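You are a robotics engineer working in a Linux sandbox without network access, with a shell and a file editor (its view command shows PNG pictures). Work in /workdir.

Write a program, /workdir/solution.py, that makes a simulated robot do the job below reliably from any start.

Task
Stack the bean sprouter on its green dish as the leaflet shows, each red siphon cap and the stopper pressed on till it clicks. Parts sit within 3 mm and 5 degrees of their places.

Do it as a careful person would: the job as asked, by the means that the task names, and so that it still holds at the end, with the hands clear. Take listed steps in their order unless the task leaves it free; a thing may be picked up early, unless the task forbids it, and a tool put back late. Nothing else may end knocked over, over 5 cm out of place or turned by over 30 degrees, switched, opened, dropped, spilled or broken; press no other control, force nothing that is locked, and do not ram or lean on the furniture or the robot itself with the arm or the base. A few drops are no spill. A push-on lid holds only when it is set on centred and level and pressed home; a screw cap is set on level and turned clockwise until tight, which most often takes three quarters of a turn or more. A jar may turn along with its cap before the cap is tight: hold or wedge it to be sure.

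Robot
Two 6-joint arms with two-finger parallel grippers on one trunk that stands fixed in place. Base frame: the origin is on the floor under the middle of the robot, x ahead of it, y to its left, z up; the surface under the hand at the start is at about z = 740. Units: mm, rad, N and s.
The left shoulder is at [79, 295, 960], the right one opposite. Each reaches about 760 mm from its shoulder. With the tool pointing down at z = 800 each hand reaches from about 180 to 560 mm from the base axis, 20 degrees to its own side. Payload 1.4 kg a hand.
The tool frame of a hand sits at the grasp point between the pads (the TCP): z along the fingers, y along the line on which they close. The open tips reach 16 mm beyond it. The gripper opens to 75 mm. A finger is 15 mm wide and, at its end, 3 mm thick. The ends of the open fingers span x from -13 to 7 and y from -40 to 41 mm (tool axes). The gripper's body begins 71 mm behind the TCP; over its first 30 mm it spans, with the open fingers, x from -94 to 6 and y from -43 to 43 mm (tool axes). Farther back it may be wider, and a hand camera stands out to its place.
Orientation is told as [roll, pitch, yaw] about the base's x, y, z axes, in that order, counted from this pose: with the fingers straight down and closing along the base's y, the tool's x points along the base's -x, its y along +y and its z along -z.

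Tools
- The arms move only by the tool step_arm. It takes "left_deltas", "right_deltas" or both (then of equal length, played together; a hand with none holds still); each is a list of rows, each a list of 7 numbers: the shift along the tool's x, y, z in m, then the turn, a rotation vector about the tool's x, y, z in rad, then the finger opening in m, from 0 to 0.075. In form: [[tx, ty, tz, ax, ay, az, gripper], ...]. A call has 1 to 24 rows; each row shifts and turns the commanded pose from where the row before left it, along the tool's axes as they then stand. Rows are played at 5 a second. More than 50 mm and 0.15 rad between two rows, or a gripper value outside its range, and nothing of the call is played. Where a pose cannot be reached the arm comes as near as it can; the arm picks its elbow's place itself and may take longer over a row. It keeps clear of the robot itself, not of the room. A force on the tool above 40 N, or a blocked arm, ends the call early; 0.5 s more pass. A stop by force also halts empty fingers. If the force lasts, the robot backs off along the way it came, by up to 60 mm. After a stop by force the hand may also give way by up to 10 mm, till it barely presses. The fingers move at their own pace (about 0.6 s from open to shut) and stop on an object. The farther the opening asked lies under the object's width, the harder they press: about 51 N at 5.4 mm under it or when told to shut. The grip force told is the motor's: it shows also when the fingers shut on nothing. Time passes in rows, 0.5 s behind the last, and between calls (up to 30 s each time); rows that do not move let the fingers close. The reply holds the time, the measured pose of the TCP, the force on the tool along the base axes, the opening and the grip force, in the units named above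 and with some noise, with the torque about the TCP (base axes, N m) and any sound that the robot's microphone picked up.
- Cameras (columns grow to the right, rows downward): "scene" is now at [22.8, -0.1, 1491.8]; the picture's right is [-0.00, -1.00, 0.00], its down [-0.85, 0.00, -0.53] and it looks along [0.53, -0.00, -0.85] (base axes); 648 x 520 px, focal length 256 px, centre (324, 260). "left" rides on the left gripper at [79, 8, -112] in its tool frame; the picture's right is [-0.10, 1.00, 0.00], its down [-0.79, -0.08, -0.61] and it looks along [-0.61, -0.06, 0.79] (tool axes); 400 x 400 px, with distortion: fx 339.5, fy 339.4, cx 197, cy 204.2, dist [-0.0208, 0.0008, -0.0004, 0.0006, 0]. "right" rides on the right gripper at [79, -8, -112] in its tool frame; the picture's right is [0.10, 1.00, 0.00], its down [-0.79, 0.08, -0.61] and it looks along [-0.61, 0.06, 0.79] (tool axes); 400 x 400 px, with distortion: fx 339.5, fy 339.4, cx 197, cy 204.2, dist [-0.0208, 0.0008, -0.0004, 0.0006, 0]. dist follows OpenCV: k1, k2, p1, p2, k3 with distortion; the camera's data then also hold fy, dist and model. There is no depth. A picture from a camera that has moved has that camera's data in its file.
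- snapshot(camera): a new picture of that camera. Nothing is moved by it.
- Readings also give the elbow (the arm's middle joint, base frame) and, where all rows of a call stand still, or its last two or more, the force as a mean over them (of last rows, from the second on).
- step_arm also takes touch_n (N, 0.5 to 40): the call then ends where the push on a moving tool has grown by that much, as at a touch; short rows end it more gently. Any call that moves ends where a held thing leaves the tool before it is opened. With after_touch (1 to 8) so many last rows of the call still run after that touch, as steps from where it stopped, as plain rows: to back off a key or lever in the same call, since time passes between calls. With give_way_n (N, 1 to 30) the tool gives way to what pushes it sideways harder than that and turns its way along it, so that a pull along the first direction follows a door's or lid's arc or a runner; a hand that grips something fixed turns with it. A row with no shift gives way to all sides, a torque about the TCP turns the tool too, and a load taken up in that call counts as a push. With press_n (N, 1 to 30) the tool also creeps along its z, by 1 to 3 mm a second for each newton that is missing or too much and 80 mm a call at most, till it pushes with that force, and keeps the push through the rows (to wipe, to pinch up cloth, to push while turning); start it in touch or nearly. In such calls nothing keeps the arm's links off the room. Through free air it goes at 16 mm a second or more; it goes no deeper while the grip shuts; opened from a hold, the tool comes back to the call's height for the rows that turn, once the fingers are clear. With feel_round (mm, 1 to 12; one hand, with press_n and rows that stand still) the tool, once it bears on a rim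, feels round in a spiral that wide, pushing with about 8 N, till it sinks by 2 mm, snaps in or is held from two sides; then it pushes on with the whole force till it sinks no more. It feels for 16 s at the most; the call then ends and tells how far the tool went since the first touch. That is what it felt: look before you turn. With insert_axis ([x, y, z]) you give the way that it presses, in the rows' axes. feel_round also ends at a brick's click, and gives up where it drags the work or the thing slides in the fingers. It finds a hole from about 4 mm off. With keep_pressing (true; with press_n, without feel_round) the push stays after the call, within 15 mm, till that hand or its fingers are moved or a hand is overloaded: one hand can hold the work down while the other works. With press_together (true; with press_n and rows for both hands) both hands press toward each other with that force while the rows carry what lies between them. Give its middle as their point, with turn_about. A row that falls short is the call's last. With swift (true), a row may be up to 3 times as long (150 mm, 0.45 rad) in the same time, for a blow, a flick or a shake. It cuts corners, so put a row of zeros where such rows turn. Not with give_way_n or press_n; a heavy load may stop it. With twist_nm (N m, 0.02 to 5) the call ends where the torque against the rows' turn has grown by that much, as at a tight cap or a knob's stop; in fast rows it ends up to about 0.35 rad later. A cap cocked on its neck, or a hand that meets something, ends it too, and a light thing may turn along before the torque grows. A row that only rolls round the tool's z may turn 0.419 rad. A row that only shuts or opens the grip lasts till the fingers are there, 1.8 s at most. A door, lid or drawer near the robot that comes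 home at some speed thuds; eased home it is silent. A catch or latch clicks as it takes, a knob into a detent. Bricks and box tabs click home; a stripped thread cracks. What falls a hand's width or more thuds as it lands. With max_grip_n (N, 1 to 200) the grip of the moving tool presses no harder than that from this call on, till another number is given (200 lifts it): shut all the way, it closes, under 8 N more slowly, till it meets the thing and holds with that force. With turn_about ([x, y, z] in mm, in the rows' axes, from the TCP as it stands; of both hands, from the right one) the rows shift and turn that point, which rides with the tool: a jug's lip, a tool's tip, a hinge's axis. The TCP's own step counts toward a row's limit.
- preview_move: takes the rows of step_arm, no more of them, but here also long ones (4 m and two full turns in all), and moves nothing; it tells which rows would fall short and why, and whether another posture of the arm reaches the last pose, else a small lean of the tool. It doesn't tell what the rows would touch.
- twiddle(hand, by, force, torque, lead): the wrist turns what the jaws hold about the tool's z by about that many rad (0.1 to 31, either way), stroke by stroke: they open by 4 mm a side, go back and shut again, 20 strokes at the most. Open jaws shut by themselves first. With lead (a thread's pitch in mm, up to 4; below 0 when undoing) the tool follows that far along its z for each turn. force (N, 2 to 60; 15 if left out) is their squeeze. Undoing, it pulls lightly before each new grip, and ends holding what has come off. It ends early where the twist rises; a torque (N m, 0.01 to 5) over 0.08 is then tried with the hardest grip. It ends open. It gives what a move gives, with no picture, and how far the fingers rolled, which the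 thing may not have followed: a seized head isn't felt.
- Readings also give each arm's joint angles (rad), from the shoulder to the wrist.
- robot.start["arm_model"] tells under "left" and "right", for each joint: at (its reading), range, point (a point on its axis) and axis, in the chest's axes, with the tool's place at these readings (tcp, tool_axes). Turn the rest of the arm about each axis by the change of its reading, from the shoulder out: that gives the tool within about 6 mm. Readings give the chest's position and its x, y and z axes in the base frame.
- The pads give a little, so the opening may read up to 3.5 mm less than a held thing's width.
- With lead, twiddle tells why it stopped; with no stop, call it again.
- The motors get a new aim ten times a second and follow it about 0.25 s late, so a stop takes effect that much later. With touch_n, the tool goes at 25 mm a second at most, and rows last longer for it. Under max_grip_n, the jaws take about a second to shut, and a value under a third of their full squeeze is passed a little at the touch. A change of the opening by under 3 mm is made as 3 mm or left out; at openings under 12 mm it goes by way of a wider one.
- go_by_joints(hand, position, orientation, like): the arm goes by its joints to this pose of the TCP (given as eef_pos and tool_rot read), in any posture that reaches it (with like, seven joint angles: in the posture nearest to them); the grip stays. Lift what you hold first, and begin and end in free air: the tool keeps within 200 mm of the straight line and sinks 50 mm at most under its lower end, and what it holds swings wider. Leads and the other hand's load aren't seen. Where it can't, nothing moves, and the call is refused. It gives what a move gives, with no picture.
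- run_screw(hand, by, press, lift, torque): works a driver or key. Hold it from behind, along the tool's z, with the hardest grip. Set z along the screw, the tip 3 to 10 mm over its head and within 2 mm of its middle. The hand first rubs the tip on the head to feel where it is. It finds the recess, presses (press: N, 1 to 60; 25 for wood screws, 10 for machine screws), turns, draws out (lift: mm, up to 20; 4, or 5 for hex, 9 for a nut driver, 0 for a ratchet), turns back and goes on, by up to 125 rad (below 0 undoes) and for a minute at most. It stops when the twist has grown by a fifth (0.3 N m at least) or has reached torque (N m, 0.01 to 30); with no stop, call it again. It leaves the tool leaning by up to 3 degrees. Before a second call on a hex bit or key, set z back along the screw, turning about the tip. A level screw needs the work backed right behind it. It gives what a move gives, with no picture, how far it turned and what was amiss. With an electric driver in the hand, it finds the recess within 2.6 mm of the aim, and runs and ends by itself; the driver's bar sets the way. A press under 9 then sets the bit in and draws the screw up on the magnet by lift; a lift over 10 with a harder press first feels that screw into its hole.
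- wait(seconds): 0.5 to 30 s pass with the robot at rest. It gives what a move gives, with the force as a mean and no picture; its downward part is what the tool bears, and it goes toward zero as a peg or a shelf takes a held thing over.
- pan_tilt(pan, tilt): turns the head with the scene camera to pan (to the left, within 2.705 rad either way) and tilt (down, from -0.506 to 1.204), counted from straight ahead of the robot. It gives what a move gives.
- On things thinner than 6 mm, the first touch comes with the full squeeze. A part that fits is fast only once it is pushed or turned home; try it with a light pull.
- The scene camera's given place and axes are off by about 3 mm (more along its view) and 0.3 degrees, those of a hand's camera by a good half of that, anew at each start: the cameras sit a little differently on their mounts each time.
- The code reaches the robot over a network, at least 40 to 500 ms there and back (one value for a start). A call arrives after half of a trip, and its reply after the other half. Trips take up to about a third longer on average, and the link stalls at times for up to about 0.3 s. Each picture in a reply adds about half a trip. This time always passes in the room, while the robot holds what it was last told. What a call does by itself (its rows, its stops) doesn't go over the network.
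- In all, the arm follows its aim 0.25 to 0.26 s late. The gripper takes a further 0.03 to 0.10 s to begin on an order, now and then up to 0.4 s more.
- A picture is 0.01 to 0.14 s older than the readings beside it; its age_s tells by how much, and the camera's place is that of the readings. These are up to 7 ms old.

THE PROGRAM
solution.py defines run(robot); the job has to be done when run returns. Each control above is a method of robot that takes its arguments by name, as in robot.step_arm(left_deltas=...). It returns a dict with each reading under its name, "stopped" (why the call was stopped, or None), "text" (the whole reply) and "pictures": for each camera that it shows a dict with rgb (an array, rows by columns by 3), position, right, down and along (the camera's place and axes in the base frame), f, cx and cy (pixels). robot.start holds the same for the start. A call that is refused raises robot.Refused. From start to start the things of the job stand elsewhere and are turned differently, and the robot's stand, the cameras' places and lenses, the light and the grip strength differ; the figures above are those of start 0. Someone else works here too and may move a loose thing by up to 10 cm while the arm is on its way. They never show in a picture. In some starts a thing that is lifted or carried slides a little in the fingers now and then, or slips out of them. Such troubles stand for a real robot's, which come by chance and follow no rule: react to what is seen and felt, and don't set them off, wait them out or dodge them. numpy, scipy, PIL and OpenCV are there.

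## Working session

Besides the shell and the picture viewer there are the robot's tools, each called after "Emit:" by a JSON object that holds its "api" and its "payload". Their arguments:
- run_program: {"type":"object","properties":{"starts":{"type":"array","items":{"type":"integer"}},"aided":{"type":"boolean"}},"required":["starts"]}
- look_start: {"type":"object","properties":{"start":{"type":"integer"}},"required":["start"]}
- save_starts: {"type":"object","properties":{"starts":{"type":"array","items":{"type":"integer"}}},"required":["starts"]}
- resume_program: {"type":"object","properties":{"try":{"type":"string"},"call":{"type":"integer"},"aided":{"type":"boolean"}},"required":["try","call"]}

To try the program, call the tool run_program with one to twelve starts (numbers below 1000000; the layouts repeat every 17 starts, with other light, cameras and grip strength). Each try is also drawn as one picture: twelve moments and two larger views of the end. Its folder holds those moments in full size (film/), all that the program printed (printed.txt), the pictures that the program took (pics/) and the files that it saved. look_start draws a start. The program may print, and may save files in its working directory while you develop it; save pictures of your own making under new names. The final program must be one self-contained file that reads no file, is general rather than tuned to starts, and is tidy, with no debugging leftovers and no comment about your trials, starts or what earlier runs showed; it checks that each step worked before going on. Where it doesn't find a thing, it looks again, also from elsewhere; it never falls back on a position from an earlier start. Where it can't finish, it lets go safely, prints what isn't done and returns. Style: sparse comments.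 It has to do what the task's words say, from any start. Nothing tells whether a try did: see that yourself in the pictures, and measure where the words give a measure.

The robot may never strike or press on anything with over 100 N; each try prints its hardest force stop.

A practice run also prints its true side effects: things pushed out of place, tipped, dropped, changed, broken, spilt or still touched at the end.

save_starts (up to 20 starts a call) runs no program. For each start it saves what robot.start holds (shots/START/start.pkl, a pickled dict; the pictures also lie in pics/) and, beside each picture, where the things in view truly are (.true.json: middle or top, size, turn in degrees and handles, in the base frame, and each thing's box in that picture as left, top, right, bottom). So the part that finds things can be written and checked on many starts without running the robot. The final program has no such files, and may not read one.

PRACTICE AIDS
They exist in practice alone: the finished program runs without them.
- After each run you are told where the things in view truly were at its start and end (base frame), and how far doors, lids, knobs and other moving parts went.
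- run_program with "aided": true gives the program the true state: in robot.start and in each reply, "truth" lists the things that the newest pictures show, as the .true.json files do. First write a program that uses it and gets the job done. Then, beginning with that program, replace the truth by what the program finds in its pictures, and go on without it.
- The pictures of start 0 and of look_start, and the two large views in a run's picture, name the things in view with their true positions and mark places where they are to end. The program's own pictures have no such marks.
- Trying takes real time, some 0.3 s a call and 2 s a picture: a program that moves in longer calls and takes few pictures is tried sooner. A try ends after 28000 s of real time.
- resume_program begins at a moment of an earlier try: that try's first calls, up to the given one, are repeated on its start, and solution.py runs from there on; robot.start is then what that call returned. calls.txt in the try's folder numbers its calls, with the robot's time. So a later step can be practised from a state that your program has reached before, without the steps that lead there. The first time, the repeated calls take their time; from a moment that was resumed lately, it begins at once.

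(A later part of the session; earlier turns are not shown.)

```bash
cd /workdir; cat src/d_job.py
```

```text
# The job

ORDER = [TRAY, CAP, TRAY, CAP, TRAY, CAP, LID, STOPPER]
LID_LEVEL = 145
PIPE_HEIGHT = 24
GRIP_HEIGHT = {DISH: 32, TRAY: 36, LID: 34.5, CAP: 26.5, STOPPER: 34}
GRIP_RADIUS = {DISH: 64, TRAY: 64.5, LID: 0, CAP: 0, STOPPER: 0}
GRIP_WIDTH = {DISH: 4.6, TRAY: 4.4, LID: 31.7, CAP: 19.7, STOPPER: 25}
FIT_DEPTH = {TRAY: 6.8, LID: 6.8, CAP: 17, STOPPER: 10}


@dataclass(eq=False)
class Grasp:
    """How an arm takes a thing, and the spin of the hand from facing outward when it puts it down."""
    arm: Arm
    yaw: float
    pitch: float
    cost: float
    spin: float = 0.0
    room: float = JAW_ROOM

    def on(self, thing):
        shape, axes, back = thing.shape, leaning(self.yaw, self.pitch), 12 * np.sin(self.pitch)
        if thing.toppled and shape.small:
            under = thing.at(0.7 * shape.height) * FLAT + UP * thing.bottom
            return Pose(under + turn(UP * self.yaw) @ [-back, 0, 23], axes)
        reach = turn(UP * self.yaw) @ [-back, self.arm.sign * GRIP_RADIUS[shape], GRIP_HEIGHT[shape]]
        tilt = turn_between(UP, thing.axis)
        return Pose(thing.foot + tilt @ reach, tilt @ axes)


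def strain(arm, pose, opening, columns, rise):
    """What it costs to grip or let go at a pose and to rise from it; infinite where that cannot be done."""
    slack = min(arm.slack(pose), arm.slack(pose.shifted(UP * rise)))
    if slack < 2 or angle_between(pose.axes[:, 2], -UP) > 1:
        return np.inf
    room = clearance(arm.body(pose, opening), columns)
    return np.inf if room < 1 else (max(0, 25 - slack) / 10) ** 2 + (max(0, 18 - room) / 5) ** 2


def levelling(axis):
    """Tool axes that bring an axis in the hand as near upright as a hand on the table can."""
    swing = turn_of(turn_between(DOWN_AXES @ axis, UP))
    return turn(np.clip(swing, [-0.25, -0.87, 0], [0.25, 0.61, 0])) @ DOWN_AXES


def placing(arm, held, place, spin=0.0):
    """The tool pose that stands a held thing on a place."""
    pos, level = place, levelling(held.axis)
    for _ in range(3):
        axes = turn(UP * (arm.heading(pos) + spin)) @ level
        thing = held.carried(Pose(np.zeros(3), axes))
        pos = place - thing.middle * FLAT - UP * thing.bottom
    return Pose(pos, axes)


def seat_on(under, shape):
    mouth = PIPE_HEIGHT if shape is CAP else under.shape.height
    return Thing(shape, under.at(mouth - FIT_DEPTH[shape]))


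def viewpoint(arm, point, distance, axes):
    """The pose from which the hand's camera has a point in the clear part of its picture."""
    return Pose(point - axes @ arm.mount.carry(distance * unit(np.array([0, -0.24, 1]))), axes)


def crossing(first, second):
    """A sighting, corrected by a second one from another side."""
    weights = [np.eye(3) - 0.98 * np.outer(thing.doubt, thing.doubt) for thing in (first, second)]
    shift = np.linalg.solve(sum(weights), weights[1] @ (second.foot - first.foot))
    return first.shifted(shift) if norm(shift) < 10 else first


def astray(thing):
    return thing.tilt > 0.1 or thing.bottom > TABLE + 20


class Bench:
    """What stands where on the table, and what the arms can do about it."""

    def __init__(self, robot):
        self.robot = robot
        self.arms = [Arm(robot, "left"), Arm(robot, "right")]
        self.todo = list(ORDER)
        self.stack, self.loose, self.clutter = [], [], []
        self.ground, self.misses, self.bad_grasps = [], [], []
        self.scene = None

    def other(self, arm):
        return self.arms[arm is self.arms[0]]

    def columns(self, without=None):
        return [column(t) for t in self.loose + self.stack if t is not without] + self.clutter

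    def obstacles(self, thing):
        """The columns round a thing; of a big part that carries it, only what stands up beside it."""
        columns = list(self.clutter)
        for t in self.loose + self.stack:
            if t is thing:
                continue
            if t.shape.small or apart(t.middle, thing.middle) > t.shape.radius:
                columns.append(column(t))
            elif thing.shape.small:
                columns += relief(t)
        return columns

    def park(self, *arms):
        for arm in arms:
            if norm(arm.aim.pos - arm.rest.pos) > 40:
                arm.travel(arm.rest, self.columns())
            if arm.stopped and not arm.held:
                arm.restate()

    def overview(self):
        picture = self.robot.snapshot(camera="scene")["pictures"]["scene"]
        self.scene = View(picture, camera_pose(picture))
        return self.scene

    def survey(self):
        """Finds the stack and all loose parts, with the hands' cameras where the head's does not show them."""
        self.park(*self.arms)
        view = self.overview()
        before = self.stack[:1]
        at_large = self.missing() + [t.shape for t in self.loose if astray(t)]
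        if len(self.stack) < 2 or all(shape.small for shape in at_large):
            self.find_stack(view)
        if before and apart(before[0].foot, self.stack[0].foot) > 10:
            for arm in self.arms:
                arm.registered = False
        tilted, self.loose = [t for t in self.loose if t.tilt > 0.1], []
        for shape in (LID, TRAY, CAP, STOPPER):
            for thing in self.detect(view, shape, self.todo.count(shape)):
                known = [t for t in tilted if t.shape is shape and apart(t.middle, thing.middle) < 20]
                self.loose.append(known[0] if known else thing)
        self.clutter = self.things_on_mat(view)
        if self.missing():
            self.look_around()
        dbg("survey", *self.stack[:1], "|", *self.loose, len(self.clutter))  #DBG
        if not self.stack:
            raise Trouble("the dish is not in sight")

    def missing(self):
        shapes = [t.shape for t in self.loose]
        wanted = [shape for shape in (LID, TRAY, CAP, STOPPER) if shapes.count(shape) < self.todo.count(shape)]
        return wanted if self.stack else [DISH, *wanted]

    def find_stack(self, view):
        if len(self.stack) < 2:
            known, self.stack = self.stack, []
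            self.stack = self.detect(view, DISH, 1) or known
            return
        top = self.stack[-1]
        for within in (10, 115):
            clear = view.without(self.loose)
            seen = clear.fit(clear.search(top, within), 0.01, slide=5, reach=3)
            shift = view.at_height(seen.middle, top.middle[2]) - top.middle
            dbg("  stack", within, seen.match, shift)  #DBG
            if seen.match > 0.5 and view.tint(seen) > 0.5:
                self.stack = [t.shifted(shift * (norm(shift) > 12)) for t in self.stack]
                return

    def candidates(self, view, shape):
        """Spots that may be a part not yet found. Red is sought within the loose parts, too."""
        clear = view.without(self.stack + [t for t in self.loose if shape is not CAP or t.shape.small])
        spots = clear.spots(shape)
        for spot in spots:
            spot.match -= 0.1 * sum(t.shape is shape and apart(t.middle, spot.middle) < 15 for t in self.misses)
        return sorted((s for s in spots if s.match > shape.contrast), key=lambda s: -s.match)

    def detect(self, view, shape, count):
        found = []
        for spot in self.candidates(view, shape) if count else []:
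            seen = spot if shape.small else view.fit(view.search(spot, 14), 0.02, slide=5, reach=3)
            thing = spot.shifted(view.at_height(seen.middle, spot.middle[2]) - spot.middle)
            if (shape.small or spot.match * seen.match > 0.55) and len(found) < count:
                found.append(thing)
        return found

    def things_on_mat(self, view):
        pixels = view.project(MAP + UP * TABLE)
        mat = ndimage.binary_opening(view.sample(view.colours["blue"], pixels) > 0.5, iterations=4)
        hull = np.zeros(mat.shape, np.uint8)
        if mat.any():
            cv2.fillConvexPoly(hull, cv2.convexHull(cv2.findNonZero(np.uint8(mat))), 1)
        taken = (hull > 0) & ~mat & view.without(self.stack + self.loose).shows(pixels)
        taken = ndimage.binary_opening(taken, iterations=5)
        return [[x, y, 10, TABLE + 80] for x, y, _ in MAP[::8, ::8][taken[::8, ::8]]]

    def look_around(self):
        dbg("LOOK AROUND", [s.name for s in self.missing()])  #DBG
        for arm in self.arms:
            arm.opening = WIDE_OPEN
            if self.stack and self.missing():
                self.look_at_stack(arm)
            for heading in np.radians([-60, -30, 0]) * arm.sign:
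                if self.missing():
                    pos = arm.shoulder + turn(UP * heading) @ [330, 0, TABLE + 240]
                    arm.travel(Pose(pos, leaning(heading, 0.1)), self.columns())
                    self.look_on_table(arm.look())
            self.park(arm)

    def look_on_table(self, view):
        for shape in self.missing():
            for spot in self.candidates(view, shape):
                thing = shape in self.missing() and view.examine(spot, 25)
                dbg("   try", spot, thing)  #DBG
                if not thing or thing.match < (0.72 if shape.small else 0.55):
                    continue
                if shape.small:
                    thing = thing.shifted(view.at_height(thing.middle, spot.middle[2]) - thing.middle)
                known = any(t.shape is shape and apart(t.middle, thing.middle) < 25 for t in self.loose + self.stack)
                if not known and abs(thing.bottom - TABLE - 15) < 35:
                    (self.stack if shape is DISH else self.loose).append(thing)

    def look_at_stack(self, arm):
        """Looks for missing parts that lie in the stack, perch on it or lean against it."""
        dish, top = self.stack[0], self.stack[-1]
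        poses = [viewpoint(arm, top.middle, 290, leaning(arm.heading(top.foot), pitch)) for pitch in (0.1, 0.25, 0.4)]
        arm.travel(max(poses, key=lambda pose: min(arm.slack(pose), 3)), self.columns())
        view = arm.look()
        for shape in self.missing():
            if shape.small:
                spots = [s for s in view.spots(shape, top.foot[2] + 8) if apart(s.foot, top.foot) < top.shape.radius]
                spots = [s for s in spots if top.shape is not CAPPED_TRAY or apart(s.foot, top.foot) > 15]
                things = [view.examine(s, 15) for s in spots]
            else:
                things = [view.examine(seat_on(top, shape), 60)]
            things = [t for t in things if t and t.match > 0.55 and t.middle[2] > top.foot[2] + 35 * (not shape.small)]
            for out in COMPASS if shape is LID else []:
                thing = view.locate(Thing(LID, dish.at(LID.radius) + 72 * out, unit(out + UP / 7)), 25, 0.2, self.stack)
                things += [thing] if thing and thing.match > 0.7 else []
            dbg("   on stack", *things)  #DBG
            self.loose += sorted(things, key=view.support)[-1:]

    def best_grasp(self, thing, place, columns, limit=np.inf):
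        """The easiest grasp from which a thing can also be stood on a place, or None."""
        pitches = np.radians(np.arange(-35, 51, 5) if place[2] == TABLE else np.arange(0, 46, 5))
        options = []
        for arm in self.arms:
            heading = arm.heading(thing.foot)
            twists = np.radians(np.arange(-100, 101, 10))
            if abs(thing.axis[2]) < 0.6:
                twists = (np.arctan2(*thing.axis[1::-1]) - heading + np.arange(4) * np.pi / 2) % (2 * np.pi) - np.pi
            tried = [g for g, pos in self.bad_grasps if g.arm is arm and apart(pos, thing.middle) < 25]
            for twist, pitch in itertools.product(twists, pitches):
                yaw = heading + twist
                cost = twist ** 2 + (4 * pitch - 1) ** 2 + apart(thing.foot, arm.shoulder) / 1000
                cost += 3 * sum(abs(g.yaw - yaw) < 0.3 and abs(g.pitch - pitch) < 0.15 for g in tried)
                grasp = Grasp(arm, yaw, pitch, cost)
                options.append(grasp)
                if thing.toppled:
                    axis = thing.axis @ grasp.on(thing).axes
                    grasp.cost += 30 * angle_between(levelling(axis) @ axis, UP)
                    options += [replace(grasp, spin=spin, cost=grasp.cost + 1.5) for spin in (-1.5, 1.5)]
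        options += [replace(grasp, room=10, cost=grasp.cost + 6) for grasp in options]
        width = GRIP_WIDTH[thing.shape]
        best, around = None, [c for c in columns if norm(c[:2] - place[:2]) > 20 and c[3] > place[2] + 5]
        for grasp in sorted(options, key=lambda g: g.cost):
            if grasp.cost >= limit:
                break
            pose = grasp.on(thing)
            sight = np.linspace(thing.middle, pose.carry(grasp.arm.mount.pos) + UP * 25, 20)
            grasp.cost += 5 * (thing.shape.small and clearance(sight, columns) < 0)
            grasp.cost += strain(grasp.arm, pose, width + grasp.room, columns, 70)
            if grasp.cost < limit:
                end = placing(grasp.arm, thing.carried(pose.inverse()), place, grasp.spin)
                grasp.cost += strain(grasp.arm, end, width + JAW_ROOM, around, 40)
            if grasp.cost < limit:
                best, limit = grasp, grasp.cost
        return best

    def free_places(self, shape, room, columns):
        """Places amid those where parts have stood, and so on the table, that leave some room to the columns."""
        self.ground += [t.hull()[:, :2] for t in self.loose + self.stack]
        span = cv2.convexHull(np.float32(np.vstack(self.ground)))
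        places = MAP[::6, ::6].reshape(-1, 3) + UP * TABLE
        places = places[[cv2.pointPolygonTest(span, tuple(p[:2]), True) > 25 + 0.6 * shape.radius for p in places]]
        return places[gaps(places, columns)[0].min(1, initial=999) > shape.radius + room]

    def blocked(self, thing, site, leeway=0.0):
        """Whether a full stack at the site would crowd a small part, hide it or keep the hands from it."""
        away, tower = apart(thing.foot, site), column(Thing(LID, site + UP * LID_LEVEL))
        if away > 300 or not thing.shape.small:
            return False
        if away < DISH.radius + 35 or clearance(np.linspace(thing.middle, self.scene.eye, 60), [tower]) < 18 - leeway:
            return True
        columns = [column(t) for t in self.loose if t is not thing and t.shape.small]
        unhindered = self.best_grasp(thing, site + UP * 120, columns)
        limit = max(4.2, unhindered.cost + 1 if unhindered else 0) + leeway
        return not self.best_grasp(thing, site + UP * 120, [*columns, tower], limit)

    def choose_site(self):
        """Where both arms can build with ease, and the small parts that have to make way for that."""
        dish = self.stack[0].foot
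        sites = self.free_places(DISH, 28, [column(t) for t in self.loose if not t.shape.small] + self.clutter)
        sites = np.vstack([dish, sites[apart(sites, dish) > 30]])
        reach = np.array([apart(sites, arm.shoulder) for arm in self.arms])
        costs = (np.maximum(0, reach.max(0) - 485) / 35) ** 2 + (np.maximum(0, 460 - reach.min(0)) / 22) ** 2
< truncated lines 300-346 >
...g.foot, thing.axis = seen.foot + (thing.middle - seen.middle) * FLAT, seen.axis
                raise Trouble(f"the {shape.name} does not stand as expected")
        arm.grip(grasp.on(seen), GRIP_WIDTH[shape])
        self.bad_grasps.pop()
        arm.held, self.origin = seen.carried(arm.pose.inverse()), arm.pose
        (self.stack if shape is DISH else self.loose).remove(thing)
        arm.nudge(UP * (45 if shape is DISH else 25), step=8)
        arm.check_held(12)

    def put_down(self, arm, pose):
        rise, goal = 50 if arm.held.shape is DISH else 25, arm.held.carried(pose)
        dbg("PUT", arm.held.carried(pose))  #DBG
        arm.travel(pose.shifted(UP * rise), self.columns())
        arm.check_held(12)
        end = pose.pos + goal.middle - arm.held.carried(pose).middle
        arm.nudge((end - arm.pose.pos) * FLAT)
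        arm.lower(arm.aim.pos[2] - end[2])
        dbg("  down at", arm.pose.pos - end, "lag", arm.pose.pos - arm.aim.pos)  #DBG
        if arm.pose.pos[2] - end[2] > 11 and pose is not self.origin:
            self.clutter.append(column(arm.load))
            raise Trouble(f"something lies under the {arm.held.shape.name}")
        thing = Thing(arm.held.shape, arm.load.middle * FLAT + UP * TABLE)
        (self.stack if thing.shape is DISH else self.loose).append(thing)
        arm.release()

    def move(self, thing, places, tries=1):
        """Stands a thing on the best of the first few places that a hand can bring it to, if there is one."""
        columns = self.obstacles(thing)
        plans = ((self.best_grasp(thing, place, columns), place) for place in itertools.islice(places, 20))
        plans = list(itertools.islice((plan for plan in plans if plan[0]), tries))
        if plans:
            grasp, place = min(plans, key=lambda plan: plan[0].cost)
            self.pick(thing, grasp)
            self.put_down(grasp.arm, placing(grasp.arm, grasp.arm.held, place, grasp.spin))
        return bool(plans)

    def move_aside(self, thing, site):
        return self.move(thing, self.spare_places(thing, site), 8 if thing.toppled else 1)

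    def free_hands(self):
        """Stands whatever a hand still holds on the table, or else puts it back where it came from."""
        for arm in self.arms:
            if arm.held:
                arm.follow([arm.pose.shifted(UP * 25)], 8, pause=1)
                self.park(self.other(arm))
                places = self.spare_places(arm.held.carried(self.origin), self.stack[0].foot) if self.stack else []
                poses = (placing(arm, arm.held, place) for place in places)
                good = (pose for pose in poses if strain(arm, pose, arm.gap + JAW_ROOM, self.columns(), 40) < 8)
                self.put_down(arm, next(good, self.origin))
            elif arm.opening == 0:
                arm.release()

    def prepare(self):
        """Makes one move toward a dish that both hands can work on; tells whether one was needed."""
        site, way = self.choose_site()
        if any(self.move_aside(thing, site) for thing in way):
            return True
        crowded = any(apart(thing.foot, site) < DISH.radius + 25 for thing in way)
        if apart(site, self.stack[0].foot) < 1 or crowded or self.dish_moves >= 3:
            return False
        self.dish_moves += 1
        return self.move(self.stack[0], [site])

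    def sight_stack(self, arm, pose):
        top, arm.opening = self.stack[-1], WIDE_OPEN
        arm.travel(pose, self.columns())
        seen = arm.look().locate(top, 35, 0.05 if arm.registered else 0.1)
        dbg("  sees", arm.side, seen, np.degrees(arm.lean), arm.bias)  #DBG
        if seen is None or seen.tilt > 0.2 or abs(seen.foot[2] - top.foot[2]) > 25:
            raise Unseen(f"the {top.shape.name} is not where it was")
        return seen

    def register(self, arm):
        top, arm.bias = self.stack[-1], np.zeros(3)
        arm.register(self.sight_stack(arm, viewpoint(arm, top.middle, 215, leaning(arm.heading(top.foot), 0.4))), top)
        arm.registered = True
        self.park(arm)

    def post(self, watcher):
        """Brings a hand to where its camera sees the whole stack, square to the other hand's view."""
        top = self.stack[-1]
        axes = leaning(self.other(watcher).heading(top.foot) - watcher.sign * np.pi / 2, 0.49)
        seen = self.sight_stack(watcher, viewpoint(watcher, 0.6 * top.middle + 0.4 * self.stack[0].middle, 355, axes))
        level = turn_between(seen.axis, UP)
        self.frame = Pose(top.foot - level @ seen.foot, level)

    def watch(self, arm):
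        """The posted hand's picture of what an arm is doing, with that arm left out."""
        view = self.other(arm).look()
        view.eye, view.axes = self.frame.carry(view.eye), self.frame.axes @ view.axes
        for part in (*fingers(arm.gap), PALM, CAMERA):
            view.free &= ~view.cover(arm.pose.carry(part), 2)
        return view

    def measure(self, arm, within):
        """Where the held part is over the stack, which is where both hands' lines of sight cross."""
        shape, top = arm.held.shape, self.stack[-1]
        if shape.small:
            under = arm.check_held(6, [top]).locate(top, within, 0.03, [arm.load])
            if not under:
                raise Unseen(f"the {top.shape.name} is not where it was")
            arm.register(under, top)
            near = replace(arm.load, doubt=unit(arm.load.foot - arm.pose.carry(arm.mount.pos)))
            far = self.watch(arm).fit(near, 0.005, [top], slide=3, reach=4)
            dbg("     views", near.foot - top.foot, far.foot - top.foot, far.match, "|", dbg_rel(top, shape))  #DBG
            return crossing(near, far) if far.match > 0.5 else near
        view = self.watch(arm)
        far = view.locate(arm.load, within, 0.05, [top])
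        if not far or view.fit(top, 0.005, [far], slide=1, reach=3).match < 0.3:
            raise Unseen(f"the {shape.name} and its seat are not both in sight")
        arm.register(arm.load, far)
        if shape is LID:
            return far
        view = arm.check_held(6).without([arm.load], 0.5)
        under = view.fit(view.search(top, 7), 0.003, slide=2, reach=5)
        near = replace(under, foot=arm.load.foot + top.foot - under.foot)
        dbg("     views", near.foot - top.foot, far.foot - top.foot, near.match, near.doubt, "|", dbg_rel(top, shape))  #DBG
        return crossing(far, near) if near.match > 0.28 else far

    def stand_aside(self, arm, hover):
        """Takes the held part out of the other hand's way, and out of its view."""
        if (arm.pose.pos - self.stack[0].foot)[1] * arm.sign < 200:
            aside = turn(UP * 0.35 * arm.sign)
            arm.travel(Pose(arm.shoulder + aside @ (hover.pos - arm.shoulder), aside @ hover.axes), self.columns())

    def insert(self, arm, seat):
        """Steers the held part over its seat by sight and lowers it; tells whether it went home."""
        depth = FIT_DEPTH[seat.shape]
        for k in range(12):
            part = self.measure(arm, 8 if k else 20)
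            off = part.foot - seat.foot
            dbg("     off", off, part, "lag", arm.pose.pos - arm.aim.pos, "|", dbg_truth(self.stack[-1].foot))  #DBG
            if k and apart(part.foot, seat.foot) < 0.8 + 0.07 * k and off[2] < depth + 10:
                break
            swing = turn_between(part.axis, UP) if k == 0 or part.tilt > 0.03 else np.eye(3)
            lever = arm.pose.pos - part.foot
            shift = (UP * (depth + 4) - off) * [0.7, 0.7, 0.45]
            arm.nudge(shift + swing @ lever - lever, turn_of(swing))
        start = arm.pose.pos
        arm.lower(off[2])
        off = off + arm.pose.pos - start
        dbg("     lowered", off, "lag", arm.pose.pos - arm.aim.pos)  #DBG
        return arm.latched or norm(off * FLAT) < 6 and off[2] < 5 and (not seat.shape.small or arm.press())

    def mount(self, arm):
        """Fits the held part on the stack and checks that it sits."""
        shape, watcher, arm.latched = arm.held.shape, self.other(arm), False
        for retry, beyond in enumerate((0, 0, 2.5, -2.5)):
            seat = seat_on(self.stack[-1], shape)
            hover = placing(arm, arm.held, seat.at(FIT_DEPTH[shape] + (24 if shape.small else 32)))
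            try:
                self.stand_aside(arm, hover)
                self.post(watcher)
                arm.travel(hover, self.columns())
                arm.check_held(12)
                if self.insert(arm, seat.shifted(watcher.outward(seat.foot) * beyond)):
                    break
                dbg("RETRY insert")  #DBG
                arm.follow([arm.pose.shifted(UP * 25)], 8, pause=1)
            except Unseen:
                if retry:
                    raise
                dbg("RETRY unseen")  #DBG
                self.stand_aside(arm, hover)
                self.park(watcher)
                self.find_stack(self.overview())
        else:
            raise Trouble(f"the {shape.name} does not go in")
        if shape.small:
            with suppress(Trouble):
                arm.release()
            if not arm.latched:
                raise Trouble(f"the {shape.name} has popped off")
            self.stack[-1].shape = CAPPED_TRAY if self.todo.pop(0) is CAP else CLOSED_LID
            return
        self.loose.append(seat)
        arm.release()
        view = self.watch(arm)
        part = view.locate(seat, 8, 0.05, self.stack[-1:])
        dbg("  after", part and (part.foot - seat.foot, norm(np.cross(part.foot - seat.foot, unit(seat.foot - view.eye)))), part, dbg_truth(self.stack[-1].foot))  #DBG
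        if not part or part.tilt > 0.035 or norm(np.cross(part.foot - seat.foot, unit(seat.foot - view.eye))) > 2.8:
            raise Trouble(f"the {shape.name} does not sit flat")
        self.stack.append(self.loose.pop())
        self.todo.pop(0)

    def add_part(self):
        """Mounts the next part, or else makes a move that clears the way for it."""
        site, shape = self.stack[0].foot, self.todo[0]
        urgent = [t for t in self.loose if astray(t) or len(self.stack) > 1 and self.blocked(t, site, 4)]
        if any(self.move_aside(t, site) for t in urgent if t.toppled or t.shape is not shape):
            return
        if len(self.stack) == 1 and self.prepare():
            return
        seat, parts = seat_on(self.stack[-1], shape).foot, [t for t in self.loose if t.shape is shape]
        plans = [(t, self.best_grasp(t, seat, self.obstacles(t))) for t in parts]
        plans = sorted((plan for plan in plans if plan[1]), key=lambda plan: (plan[0] not in urgent, plan[1].cost))
        if plans:
            self.pick(*plans[0])
            self.mount(plans[0][1].arm)
            return
        for part, thing in itertools.product(parts, self.loose):
            columns = [c for c in self.obstacles(part) if c != column(thing)]
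            if (thing is part or self.best_grasp(part, seat, columns)) and self.move_aside(thing, site):
                return
        raise Trouble(f"no {shape.name} is in sight and in reach")

    def shear(self):
        """How far the trays and the lid are off the lowest tray, taken across each hand's line of sight."""
        acrosses, offsets = [], []
        for arm in self.arms:
            self.post(arm)
            view = self.watch(self.other(arm))
            feet = np.array([view.fit(thing, 0.0001, [t for t in self.stack if t is not thing], reach=6).foot
                             for thing in self.stack[1:]])
            acrosses.append(unit(np.cross(UP, feet[0] - view.eye)))
            offsets.append((feet - feet[0]) @ acrosses[-1])
        dbg("SHEAR", *(np.linalg.pinv(acrosses) @ offsets).T[:0:-1, :2], dbg_truth(self.stack[0].foot))  #DBG
        return (np.linalg.pinv(acrosses) @ offsets).T

    def slide_lid(self, shift):
        """Takes the seated lid by its knob and shifts it under the other hand's eye."""
        lid, knob = self.stack[-1], replace(self.stack[-1], shape=LID)
        grasp = self.best_grasp(knob, lid.foot, [])
        if not grasp:
            raise Trouble("the lid is out of reach")
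        arm = grasp.arm
        self.post(self.other(arm))
        arm.opening = GRIP_WIDTH[LID] + JAW_ROOM
        arm.travel(grasp.on(knob).shifted(UP * 45), self.columns())
        seen = arm.look().locate(lid, 20, 0.03)
        if not seen:
            raise Unseen("the lid is not where it was")
        arm.register(seen, lid)
        arm.grip(grasp.on(knob), GRIP_WIDTH[LID])
        arm.follow([arm.pose.shifted(-UP * 2)], 3, pause=1)
        for k in range(14):
            view = self.watch(arm)
            off = view.at_height(view.fit(lid, 0.002, reach=6).foot, lid.foot[2]) - lid.foot - shift
            dbg("     shear", off, "lag", arm.pose.pos - arm.aim.pos, arm.gap, dbg_truth(self.stack[0].foot))  #DBG
            if not 0.5 + 0.03 * k < norm(off) < 9:
                break
            arm.nudge(-0.5 * off - 0.4 * unit(off))
        arm.set_grip(arm.gap + JAW_ROOM)
        arm.nudge(UP * 50, step=10)

    def straighten(self):
        """The play of all levels adds up one way; where it does, the lid is drawn back over the dish."""
        shear = self.shear()
        if not self.lid_moves:
            self.lowest_play = shear[-1] / max(norm(shear[-1]), 2)
        off = shear + self.lowest_play
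        self.done = norm(off[2:]).max() < min(1.6 + 0.15 * self.lid_moves, 2.7)
        if not self.done:
            self.slide_lid(-off[-1] - 0.4 * unit(off.sum(0)))
            self.lid_moves += 1

    def advance(self):
        """Looks at the table and makes the next move."""
        self.free_hands()
        self.survey()
        if not all(arm.registered for arm in self.arms):
            for arm in self.arms:
                self.register(arm)
        elif self.todo:
            self.add_part()
        else:
            self.straighten()

    def build(self):
        setbacks = 0
        while not self.done:
            left, reason = len(self.todo), "the parts could not be arranged"
            try:
                self.advance()
            except Trouble as trouble:
                reason = str(trouble)
                print("Setback:", reason)
                dbg("TROUBLE", trouble)  #DBG
            setbacks = 0 if self.done or len(self.todo) < left else setbacks + 1
            if setbacks > 15:
                raise Trouble(reason)

    def withdraw(self):
        with suppress(Trouble, self.robot.Refused):
            self.free_hands()
        for arm in self.arms:
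            with suppress(Trouble, self.robot.Refused):
                if arm.opening == 0:
                    arm.release()
                self.park(arm)


def run(robot):
    job = Job(robot)
    try:
        job.build()
    except (Trouble, robot.Refused) as trouble:
        print("Not done:", ", ".join(shape.name for shape in job.todo) or "centring the lid", "-", trouble)
    finally:
        job.withdraw()
```

```bash
cd /workdir; sed -n 298,348p src/d_job.py; grep -n -E "PUT|down at|TROUBLE" runs/042_start67/notes.txt | cut -c1-200; grep -n -E "SHEAR|shear" runs/042_start125/notes.txt | cut -c1-300;  grep -n -E "SHEAR|shear" runs/042_start200011/notes.txt | cut -c1-300
```

```text
        reach = np.array([apart(sites, arm.shoulder) for arm in self.arms])
        costs = (np.maximum(0, reach.max(0) - 485) / 35) ** 2 + (np.maximum(0, 460 - reach.min(0)) / 22) ** 2
        costs[1:] += 2 + apart(sites[1:], dish) / 300
        least = costs + sum(1.5 * (apart(sites, t.foot) < DISH.radius + 35) for t in self.loose)
        best = np.inf, dish, []
        for k in np.argsort(least)[:40]:
            if least[k] < best[0]:
                way = [t for t in self.loose if self.blocked(t, sites[k])]
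                best = min(best, (costs[k] + 1.5 * len(way), sites[k], way), key=lambda b: b[0])
        dbg("site", best[0], best[1], *best[2])  #DBG
        return best[1], sorted(best[2], key=lambda t: apart(t.foot, best[1]))

    def spare_places(self, thing, site):
        """Handy places where a thing is out of the way of a stack at the site, the nearest first."""
        shape = thing.shape
        places = self.free_places(shape, 32 if shape.small else 15, self.columns(thing))
        places = places[apart(places, site) > DISH.radius + shape.radius + (50 if shape.small else 15)]
        reach = np.min([apart(places, arm.shoulder) for arm in self.arms], 0)
        cramped = np.maximum(0, 250 - apart(places, site)) * thing.toppled
        places = places[np.argsort(apart(places, thing.foot) + 2 * abs(reach - 400) + 3 * cramped)][:300]
        return (place for place in places[::1 + len(places) // 100] if not self.blocked(Thing(shape, place), site))


class Job(Bench):
    def __init__(self, robot):
        super().__init__(robot)
        self.frame = self.origin = self.lowest_play = None
        self.dish_moves = self.lid_moves = 0
        self.done = False

    def pick(self, thing, grasp):
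        """Homes in on a thing by the hand's camera, grips it and lifts it."""
        arm, shape, seen = grasp.arm, thing.shape, thing
        dbg("PICK", thing, arm.side, np.degrees([grasp.yaw - arm.heading(thing.foot), grasp.pitch, grasp.spin]), grasp.cost)  #DBG
        self.bad_grasps.append((grasp, thing.middle))
        arm.opening = GRIP_WIDTH[shape] + grasp.room
        for back, rise, within in ((35, 65, 30), (6, 42, 10)):
            columns = [*self.columns(thing), column(seen)]
            hover = grasp.on(seen).shifted(turn(UP * grasp.yaw) @ [-back, 0, rise])
            if clearance(arm.body(hover, arm.opening), columns) < 15 or arm.slack(hover) < 0:
                hover = grasp.on(seen).shifted(UP * rise)
            arm.travel(hover, columns)
            seen = arm.look().examine(seen, within)
            dbg("  seen", seen, dbg_truth(thing.foot))  #DBG
            if seen is None:
                self.misses.append(thing)
                raise Unseen(f"the {shape.name} is not where it was")
            if angle_between(seen.axis, thing.axis) > (0.5 if shape.small else 0.15):
                thing.foot, thing.axis = seen.foot + (thing.middle - seen.middle) * FLAT, seen.axis
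                raise Trouble(f"the {shape.name} does not stand as expected")
        arm.grip(grasp.on(seen), GRIP_WIDTH[shape])
12:[27] PUT siphon cap [ 412. -112.  740.] tilt[0. 0.] m0.85
14:[34]   down at [-6.4 -4.  -2. ] lag [1.9 1.7 7.4]
26:[51] PUT dish [424.  20. 740.] tilt[-0.  0.] m0.75
31:[55]   down at [ 0.7 -1.1  6.1] lag [-5.4  9.4  9.8]
40:[73] PUT stopper [472. 152. 740.] tilt[-0.  0.] m0.93
42:[77]   down at [ 2.5  2.1 19.3] lag [12.1 -1.7 22.4]
43:[77] TROUBLE something lies under the stopper
44:[78] PUT stopper [496. 212. 740.] tilt[ 0. -0.] m0.91
46:[82]   down at [ 3.  -0.8  5. ] lag [ 3.3 -0.6  8.4]
233:[384] SHEAR [-2.6 -2.1] [-2.6 -1.2] [-1.3  0.6] dish 446 -4 740 t0 ; stopper 443 -4 900 t0
237:[396]      shear [-4.3 -1.9  0. ] lag [ 0.  -0.2  2.1] 31.40 dish 446 -4 740 t0 ; stopper 442 -3 900 t0
238:[398]      shear [-4.2 -1.8  0. ] lag [-2.1 -1.6  1.9] 31.40 dish 446 -4 740 t0 ; stopper 442 -3 900 t0
239:[400]      shear [-2.7 -0.8  0. ] lag [-2.6 -2.   1.8] 31.40 dish 446 -4 740 t0 ; stopper 443 -2 900 t0
240:[402]      shear [-1.   0.5  0. ] lag [-2.3 -1.5  2. ] 31.40 dish 446 -4 740 t0 ; stopper 445 -1 900 t0
241:[404]      shear [-0.4  0.7  0. ] lag [-2.2 -1.2  2. ] 31.40 dish 446 -4 740 t0 ; stopper 446 0 900 t0
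242:[406]      shear [-0.3  0.5  0. ] lag [-2.4 -0.9  2.1] 31.40 dish 446 -4 740 t0 ; stopper 446 0 900 t0
247:[421] SHEAR [0.6 2.3] [-0.1  2. ] [-0.8  1.1] dish 446 -4 740 t0 ; stopper 446 -1 900 t0
214:[363] SHEAR [-3.3  0.4] [-2.5  0.5] [-1.4  0.6] dish 447 -7 740 t0 ; stopper 443 -5 900 t0
218:[374]      shear [-3.3 -0.5  0. ] lag [ 0.1 -0.1  1.8] 31.40 dish 447 -7 740 t0 ; stopper 444 -7 900 t0
219:[376]      shear [-2.6 -0.1  0. ] lag [-0.8 -0.2  1.6] 31.40 dish 447 -7 740 t0 ; stopper 445 -6 900 t0
220:[378]      shear [-1.8  0.5  0. ] lag [-1.3 -0.1  1.7] 31.40 dish 447 -7 740 t0 ; stopper 445 -5 900 t0
221:[380]      shear [-1.   0.9  0. ] lag [-1.5  0.2  1.5] 31.40 dish 447 -7 740 t0 ; stopper 446 -5 900 t0
222:[382]      shear [-1.   0.7  0. ] lag [-2.1  0.6  1.5] 31.40 dish 447 -7 740 t0 ; stopper 446 -5 900 t0
223:[384]      shear [-0.6  0.1  0. ] lag [-2.3  1.   1.9] 31.40 dish 447 -7 740 t0 ; stopper 447 -5 900 t0
228:[399] SHEAR [0.4 0.4] [-0.2  0.4] [-0.9  0.5] dish 447 -7 740 t0 ; stopper 447 -5 900 t0
```

```bash
cd /workdir; cat src/c_arm.py
```

```text
# Arms

JAW_ROOM = 24
WIDE_OPEN = 75
SLIDE_ROOM = 20
JOINTS = [0, 1, 3, 4, 5, 6]
JOINT_STIFFNESS = np.array([80, 80, 80, 10, 10, 10]) * 1e3
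FINGER = np.array([[-94, 24, -55], [-94, 3, -55], [-7.9, 0, 14.9], [6.6, 0.5, 16.9], [5.6, 3.2, 12],
                   [5.9, 7.3, -12.2], [6.7, 24.4, -55.2], [7, 27, -68]])
WRIST = np.array([-44, 0, -240])
PALM = np.array(list(itertools.product((-94, -60, -27, 6), (-48, 0, 48), (-71, -110, -160, -220))), float)
CAMERA = np.array([(x, y, z) for x, z in ((78, -95), (92, -105), (108, -125), (35, -125)) for y in (-26, 0, 26)], float)


class Trouble(Exception):
    """A step did not work; it may be tried again."""


class Unseen(Trouble):
    """A picture does not show a thing where it was expected."""


def fingers(gap):
    """Points along the outline of each finger, in tool axes."""
    points = np.vstack([np.linspace(a, b, int(norm(b - a) / 9) + 2) for a, b in zip(FINGER, FINGER[1:])])
    return [(points + [0, gap / 2, 0]) * [1, side, 1] for side in (-1, 1)]


@lru_cache
def hand_points(gap):
    return np.vstack([*fingers(gap), PALM, CAMERA])


def column(thing):
    """The upright cylinder (x, y, radius, top) that holds a thing, with more berth the higher it stands."""
    radius = thing.shape.radius + 0.25 * thing.shape.height * np.sin(thing.tilt) + 0.06 * (thing.bottom - TABLE)
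    return [*thing.middle[:2], radius, thing.top]


def relief(thing):
    """Columns for the wall or knob of a big part, for reaching what lies in or on it."""
    top = thing.foot[2] + thing.shape.height
    if thing.shape is LID:
        return [[*thing.foot[:2], 16, top]]
    return [[*(thing.foot + turn(UP * a)[0] * 82)[:2], 20, top] for a in np.arange(32) * np.pi / 16]


def gaps(points, columns):
    """How far each point is beside and above each column."""
    columns = np.reshape(columns, (-1, 4))
    return norm(points[:, None, :2] - columns[:, :2]) - columns[:, 2], points[:, None, 2] - columns[:, 3]


def clearance(points, columns):
    return np.maximum(*gaps(points, columns)).min(initial=999)


def lift_over(points, columns, side, top):
    beside, above = gaps(points, columns)
    return (top - above[beside < side]).max(initial=0)


class Chain:
    """Closed-form kinematics of one arm, built from the robot's arm model."""

    def __init__(self, start, side):
        model, chest = start["arm_model"][side], np.array(start["chest position"])
        self.at = np.array(model["at"])[JOINTS]
        self.range = np.array(model["range"])[JOINTS]
        self.point = np.array(model["point"])[JOINTS] + chest
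        self.axis = unit(np.array(model["axis"])[JOINTS])
        self.tool = Pose(np.array(model["tcp"]) + chest, turn(turn_of(np.array(model["tool_axes"]).T)))
        self.wrist = self.point[5] + self.axis[5] * (self.axis[5] @ (self.point[4] - self.point[5]))

    def forward(self, q):
        rot, shift = np.eye(3), np.zeros(3)
        for point, axis, angle in zip(self.point, self.axis, q - self.at):
            step = turn(axis * angle)
            shift, rot = shift + rot @ (point - step @ point), rot @ step
        return Pose(rot @ self.tool.pos + shift, rot @ self.tool.axes)

    def inverse(self, pose):
        """Joint angles for a pose, and the reach that the arm has to spare there."""
        a, p = self.axis, self.point
        rot = pose.axes @ self.tool.axes.T
        wrist = pose.pos + rot @ (self.wrist - self.tool.pos)
        base = angle_about(a[0], self.wrist - p[0], wrist - p[0])
        back = turn(-a[0] * base)
        rot, wrist = back @ rot, p[0] + back @ (wrist - p[0])
        roll_axis = rot @ a[5]
        side = np.sign(np.linalg.det([a[1], a[4], a[5]]))
        swing = side * (np.arcsin(np.clip(a[1] @ roll_axis, -1, 1)) - np.arcsin(a[1] @ a[5]))
        swung = turn(a[4] * swing)
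        pitch = angle_about(a[1], swung @ a[5], roll_axis)
        pitched = turn(a[1] * pitch)
        roll = angle_about(a[5], a[4], swung.T @ pitched.T @ rot @ a[4])
        span = wrist - pitched @ (self.wrist - p[3]) - p[1]
        upper, fore = p[2] - p[1], p[3] - p[2]
        cosine = (span @ span - upper @ upper - fore @ fore) / (2 * norm(upper) * norm(fore))
        bent = angle_about(a[1], upper, fore)
        elbow = np.sign(bent) * np.arccos(np.clip(cosine, -1, 1)) - bent
        shoulder = angle_about(a[1], upper + turn(a[1] * elbow) @ fore, span)
        q = self.at + [base, shoulder, elbow, pitch - shoulder - elbow, swing, roll]
        q[5] = (q[5] + np.pi) % (2 * np.pi) - np.pi
        return q, norm(upper) + norm(fore) - norm(span)

    def slack(self, pose):
        """How well a pose is reached, in mm of reach or its like in joint travel; below 0 it is not."""
        q, spare = self.inverse(pose)
        travel = np.minimum(q - self.range[:, 0], self.range[:, 1] - q).min()
        return min(spare - 5, 200 * (travel - 0.03))

    def pushing(self, pose, force):
        """The pose to command so that the soft joints bear straight down on something at this pose."""
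        q = self.inverse(pose)[0]
        levers = np.array([self.forward(q + step).pos[2] - self.forward(q).pos[2] for step in 1e-4 * np.eye(6)]) / 1e-4
        return self.forward(q - force * levers / JOINT_STIFFNESS)


class Arm:
    """One arm. Its readings are off by a bias and a lean, which it learns from looking at level things."""

    def __init__(self, robot, side):
        self.robot, self.side, self.sign = robot, side, 1 if side == "left" else -1
        self.chain = Chain(robot.start, side)
        self.shoulder = self.chain.point[0] * FLAT
        self.bias, self.lean = np.zeros(3), np.zeros(3)
        self.held, self.latched, self.registered, self.stopped = None, False, False, False
        self.read(robot.start)
        self.command, self.opening = self.reading, WIDE_OPEN
        camera, tool = camera_pose(robot.start["pictures"][side]), self.reading.inverse()
        self.mount = Pose(tool.carry(camera.pos), tool.axes @ camera.axes)
        self.rest = Pose(np.array([250, 490 * self.sign, TABLE + 250]), leaning(0.8 * self.sign, 0.17))

    def read(self, reply):
        axes = Rotation.from_euler("xyz", reply[self.side + "_tool_rot"]).as_matrix() @ DOWN_AXES
        self.reading = Pose(np.array(reply[self.side + "_eef_pos"], float), axes)
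        self.gap, self.joints = reply[self.side + "_finger_gap"], reply[self.side + "_joint angles"]
        self.force = np.array(reply[self.side + "_contact_force"])  #DBG

    def heading(self, pos):
        return np.arctan2(*(pos - self.shoulder)[1::-1])

    def outward(self, pos):
        return unit(pos * FLAT - self.shoulder)

    def true(self, reading):
        lean = turn(UP * self.heading(reading.pos)) @ self.lean
        return Pose(reading.pos + self.bias, turn(lean) @ reading.axes)

    def as_read(self, pose):
        lean = turn(UP * self.heading(pose.pos - self.bias)) @ self.lean
        return Pose(pose.pos - self.bias, turn(-lean) @ pose.axes)

    @property
    def pose(self):
        return self.true(self.reading)

    @property
    def aim(self):
        return self.true(self.command)

    @property
    def load(self):
        return self.held.carried(self.pose)

    def register(self, seen, known):
        """Learns the errors of the readings from how a thing at a known place was seen."""
        pos, level = self.pose.pos, turn_between(seen.axis, known.axis)
        self.lean = self.lean + turn(-UP * self.heading(pos)) @ turn_of(level)
        self.bias = self.bias + known.foot - pos - level @ (seen.foot - pos)

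    def body_room(self, pose):
        camera = pose.carry(self.mount.pos) - self.bias
        trunk = np.interp(camera[2], (900, 1000), (188, 165))
        return min(apart(camera, self.shoulder) - 135, camera[0] - trunk, pose.carry(WRIST)[0] - 140)

    def slack(self, pose):
        return min(self.chain.slack(self.as_read(pose)), self.body_room(pose))

    def reachable(self, pose):
        """The pose, drawn in, pushed out or leaned as far as needed to be in reach."""
        for _ in range(100):
            if self.slack(pose) >= 0:
                return pose
            out = self.outward(pose.pos)
            leaned = Pose(pose.pos, turn(0.006 * np.cross(out, UP)) @ pose.axes)
            pose = max(pose.shifted(3 * out), pose.shifted(-3 * out), leaned, key=self.slack)
        raise Trouble(f"a pose is out of the {self.side} arm's reach")

    def play(self, commands):
        rows = []
        for command in commands:
            shift, rot = self.command.inverse().carry(command.pos), self.command.axes.T @ command.axes
            rows.append([float(x) for x in (*shift / 1000, *turn_of(rot), self.opening / 1000)])
            self.command = command
        for first in range(0, len(rows), 24):
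            reply = self.robot.step_arm(**{self.side + "_deltas": rows[first:first + 24]})
            self.read(reply)
            for sound in re.findall("snap|pop", " ".join(re.findall("heard.*", reply["text"]))):
                self.latched = sound == "snap"
            stop = reply["stopped"] or "out of reach" in reply["text"] and "out of reach"
            if stop:
                self.command, self.stopped = self.reading, True
            if self.held and self.gap < 2:
                self.held, stop = None, f"the {self.held.shape.name} has slipped out"
            if stop:
                raise Trouble(f"the {self.side} arm stopped: {stop}")

    def restate(self):
        """Rows only add to the commanded pose, which a stop has changed; this sets it outright."""
        angles = Rotation.from_matrix(self.command.axes @ DOWN_AXES).as_euler("xyz")
        with suppress(self.robot.Refused):
            self.read(self.robot.go_by_joints(hand=self.side, position=self.command.pos.tolist(),
                                              orientation=angles.tolist(), like=list(self.joints)))
            self.stopped = False

    def follow(self, poses, step=30.0, pause=0):
        """Moves through poses in straight lines, by so many mm a row, and pauses for some rows."""
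        commands = [self.command]
        for pose in poses:
            start, end = commands[-1], self.as_read(pose)
            shift, swing = end.pos - start.pos, turn_of(end.axes @ start.axes.T)
            count = int(max(norm(shift) / step, norm(swing) / 0.13)) + 1
            for t in np.arange(1, count + 1) / count:
                commands.append(Pose(start.pos + t * shift, turn(t * swing) @ start.axes))
        self.play(commands[1:] + commands[-1:] * pause)

    def nudge(self, shift, swing=(0, 0, 0), step=5.0):
        self.follow([self.reachable(Pose(self.aim.pos + shift, turn(swing) @ self.aim.axes))], step, pause=1)

    def settle(self, pos, within=1.2):
        """Works off what sag and friction leave between the tool and its goal; tells whether it got near."""
        for _ in range(4):
            if not within < norm(pos - self.pose.pos) < 10 * within:
                break
            self.nudge(np.clip(0.7 * (pos - self.pose.pos), -3.5 * within, 3.5 * within))
        return norm(pos - self.pose.pos) < 4

        self.opening = min(opening, WIDE_OPEN)
        self.play([self.command] * 3)

    def grip(self, pose, width):
        """Comes straight down on a pose and shuts the fingers on something of a given width."""
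        self.follow([pose.shifted(UP * 36)], 8, pause=1)
        self.settle(pose.pos + UP * 36, 3)
        self.nudge(UP * (pose.pos - self.pose.pos + 2), step=8)
        if self.settle(pose.pos):
            dbg("  before grip", self.pose.pos - pose.pos, "lag", self.pose.pos - self.aim.pos)  #DBG
            self.set_grip(0)
        dbg("  at grasp", self.pose.pos - pose.pos, "gap", self.gap, "lag", self.pose.pos - self.aim.pos)  #DBG
        if abs(self.gap - width) > 3.5:
            self.release()
            raise Trouble(f"the {self.side} hand missed its grip")

    def lower(self, depth):
        """Lowers the hand by about some depth, until it rests lightly on something."""
        goal = self.chain.pushing(self.command.shifted(-UP * depth), 1.2)
        for _ in range(12):
            self.follow([self.true(goal)], 3, pause=1)
            if self.reading.pos[2] - self.command.pos[2] > 6.5:
                return
            goal = self.chain.pushing(self.command.shifted(-UP), 0.5)
        raise Trouble(f"the {self.side} hand felt nothing under it")

    def release(self):
        """Takes the strain off, lets go and draws the hand up."""
        self.held = None
        self.follow([self.pose], 5, pause=1)
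        self.set_grip(self.gap + JAW_ROOM)
        self.nudge(UP * 45, step=10)

    def press(self):
        """Bears down and eases off, harder each time; tells whether the part has snapped on and not popped off."""
        rest = self.reading
        for peak in (20, 25, 30):
            forces = [*np.linspace(3, peak, 12), peak, peak, peak, *np.linspace(peak, 1.5, 9)]
            with suppress(Trouble):
                self.play([self.chain.pushing(rest, force) for force in forces])
            dbg("     press", peak, self.force, self.reading.pos - rest.pos, self.latched)  #DBG
            if self.latched:
                return True
            if not self.held or norm(self.reading.pos - rest.pos) > 8:
                raise Trouble("the part gave way under the press")
        return False

    def body(self, pose, gap):
        """Points on the hand, on what it holds and under the forearm."""
        points = pose.carry(np.vstack([hand_points(gap), *([self.held.hull()] if self.held else [])]))
        forearm = np.linspace(pose.carry(WRIST), self.chain.point[1], 16)[:10] - 40 * UP
        side = 35 * np.cross(UP, self.outward(pose.pos))
        return np.vstack([points, forearm - side, forearm + side])

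    def travel(self, goal, columns):
        """Goes up, swings about the shoulder just clear of the columns, and comes down on the goal."""
        start, goal = self.aim, self.reachable(goal)
        gap, sag = max(self.gap, self.opening), UP * max(0, start.pos[2] - self.pose.pos[2])
        sweep = self.heading(goal.pos) - self.heading(start.pos)
        shift = turn(-UP * sweep) @ (goal.pos - self.shoulder) + self.shoulder - start.pos
        twist = self.chain.inverse(goal)[0][5] - self.chain.inverse(start)[0][5]
        twist = twist * self.chain.axis[5] @ self.chain.tool.axes
        swing = turn_of(turn(-UP * sweep) @ goal.axes @ turn(-twist) @ start.axes.T)
        path = []
        for t in np.linspace(0, 1, int(norm(self.body(goal, gap) - self.body(start, gap)).max() / 22) + 2):
            about = turn(UP * sweep * t)
            path.append(Pose(self.shoulder + about @ (start.pos + t * shift - self.shoulder),
                             about @ turn(t * swing) @ start.axes @ turn(t * twist)))
        slide = SLIDE_ROOM if self.held and not self.held.shape.small else 0
        columns = [*(np.add(c, [0, 0, 0, slide]) for c in columns), [0, 0, 9999, TABLE]]
        heights = np.array([pose.pos[2] + lift_over(self.body(pose, gap) - sag, columns, 35, 22) for pose in path])
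        heights = np.minimum(np.maximum.accumulate(heights), np.maximum.accumulate(heights[::-1])[::-1])
        path = [self.reachable(pose.shifted(UP * (z - pose.pos[2]))) for pose, z in zip(path, heights)]
        self.follow([*path, goal], 30 if self.held else 45, pause=2)

    def look(self):
        picture = self.robot.snapshot(camera=self.side)["pictures"][self.side]
        camera, back = camera_pose(picture), self.mount.inverse()
        self.reading = Pose(camera.carry(back.pos), camera.axes @ back.axes)
        view = View(picture, Pose(self.pose.carry(self.mount.pos), self.pose.axes @ self.mount.axes))
        view.free[int(view.centre[1] + 0.29 * view.focal[1]):] = False
        for finger in fingers(self.gap):
            view.free &= ~view.cover(self.pose.carry(finger), 9)
        return view

    def check_held(self, within, others=()):
        """Looks how the held thing now sits in the fingers, even if it has slid far down, and gives the picture."""
        view, guess = self.look(), self.load
        whole, tilt, bar = copy(view), 0.02 if guess.shape.small else 0.05, 0.6
        whole.free = view.free | guess.shape.small
        for drop in (0, 6) if guess.shape.small else (0, 8, 16, 24):
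            thing = whole.fit(whole.search(guess.shifted(-UP * drop), within, others), tilt, others)
            dbg("  held", thing.carried(self.pose.inverse()), "moved", norm(thing.middle - guess.middle), np.degrees(angle_between(thing.axis, guess.axis)), self.gap, drop, thing.match > bar)  #DBG
            if thing.match > bar:
                self.held = thing.carried(self.pose.inverse())
            bar = max(bar, thing.match + 0.12)
            if bar > 0.9:
                break
        return view
```

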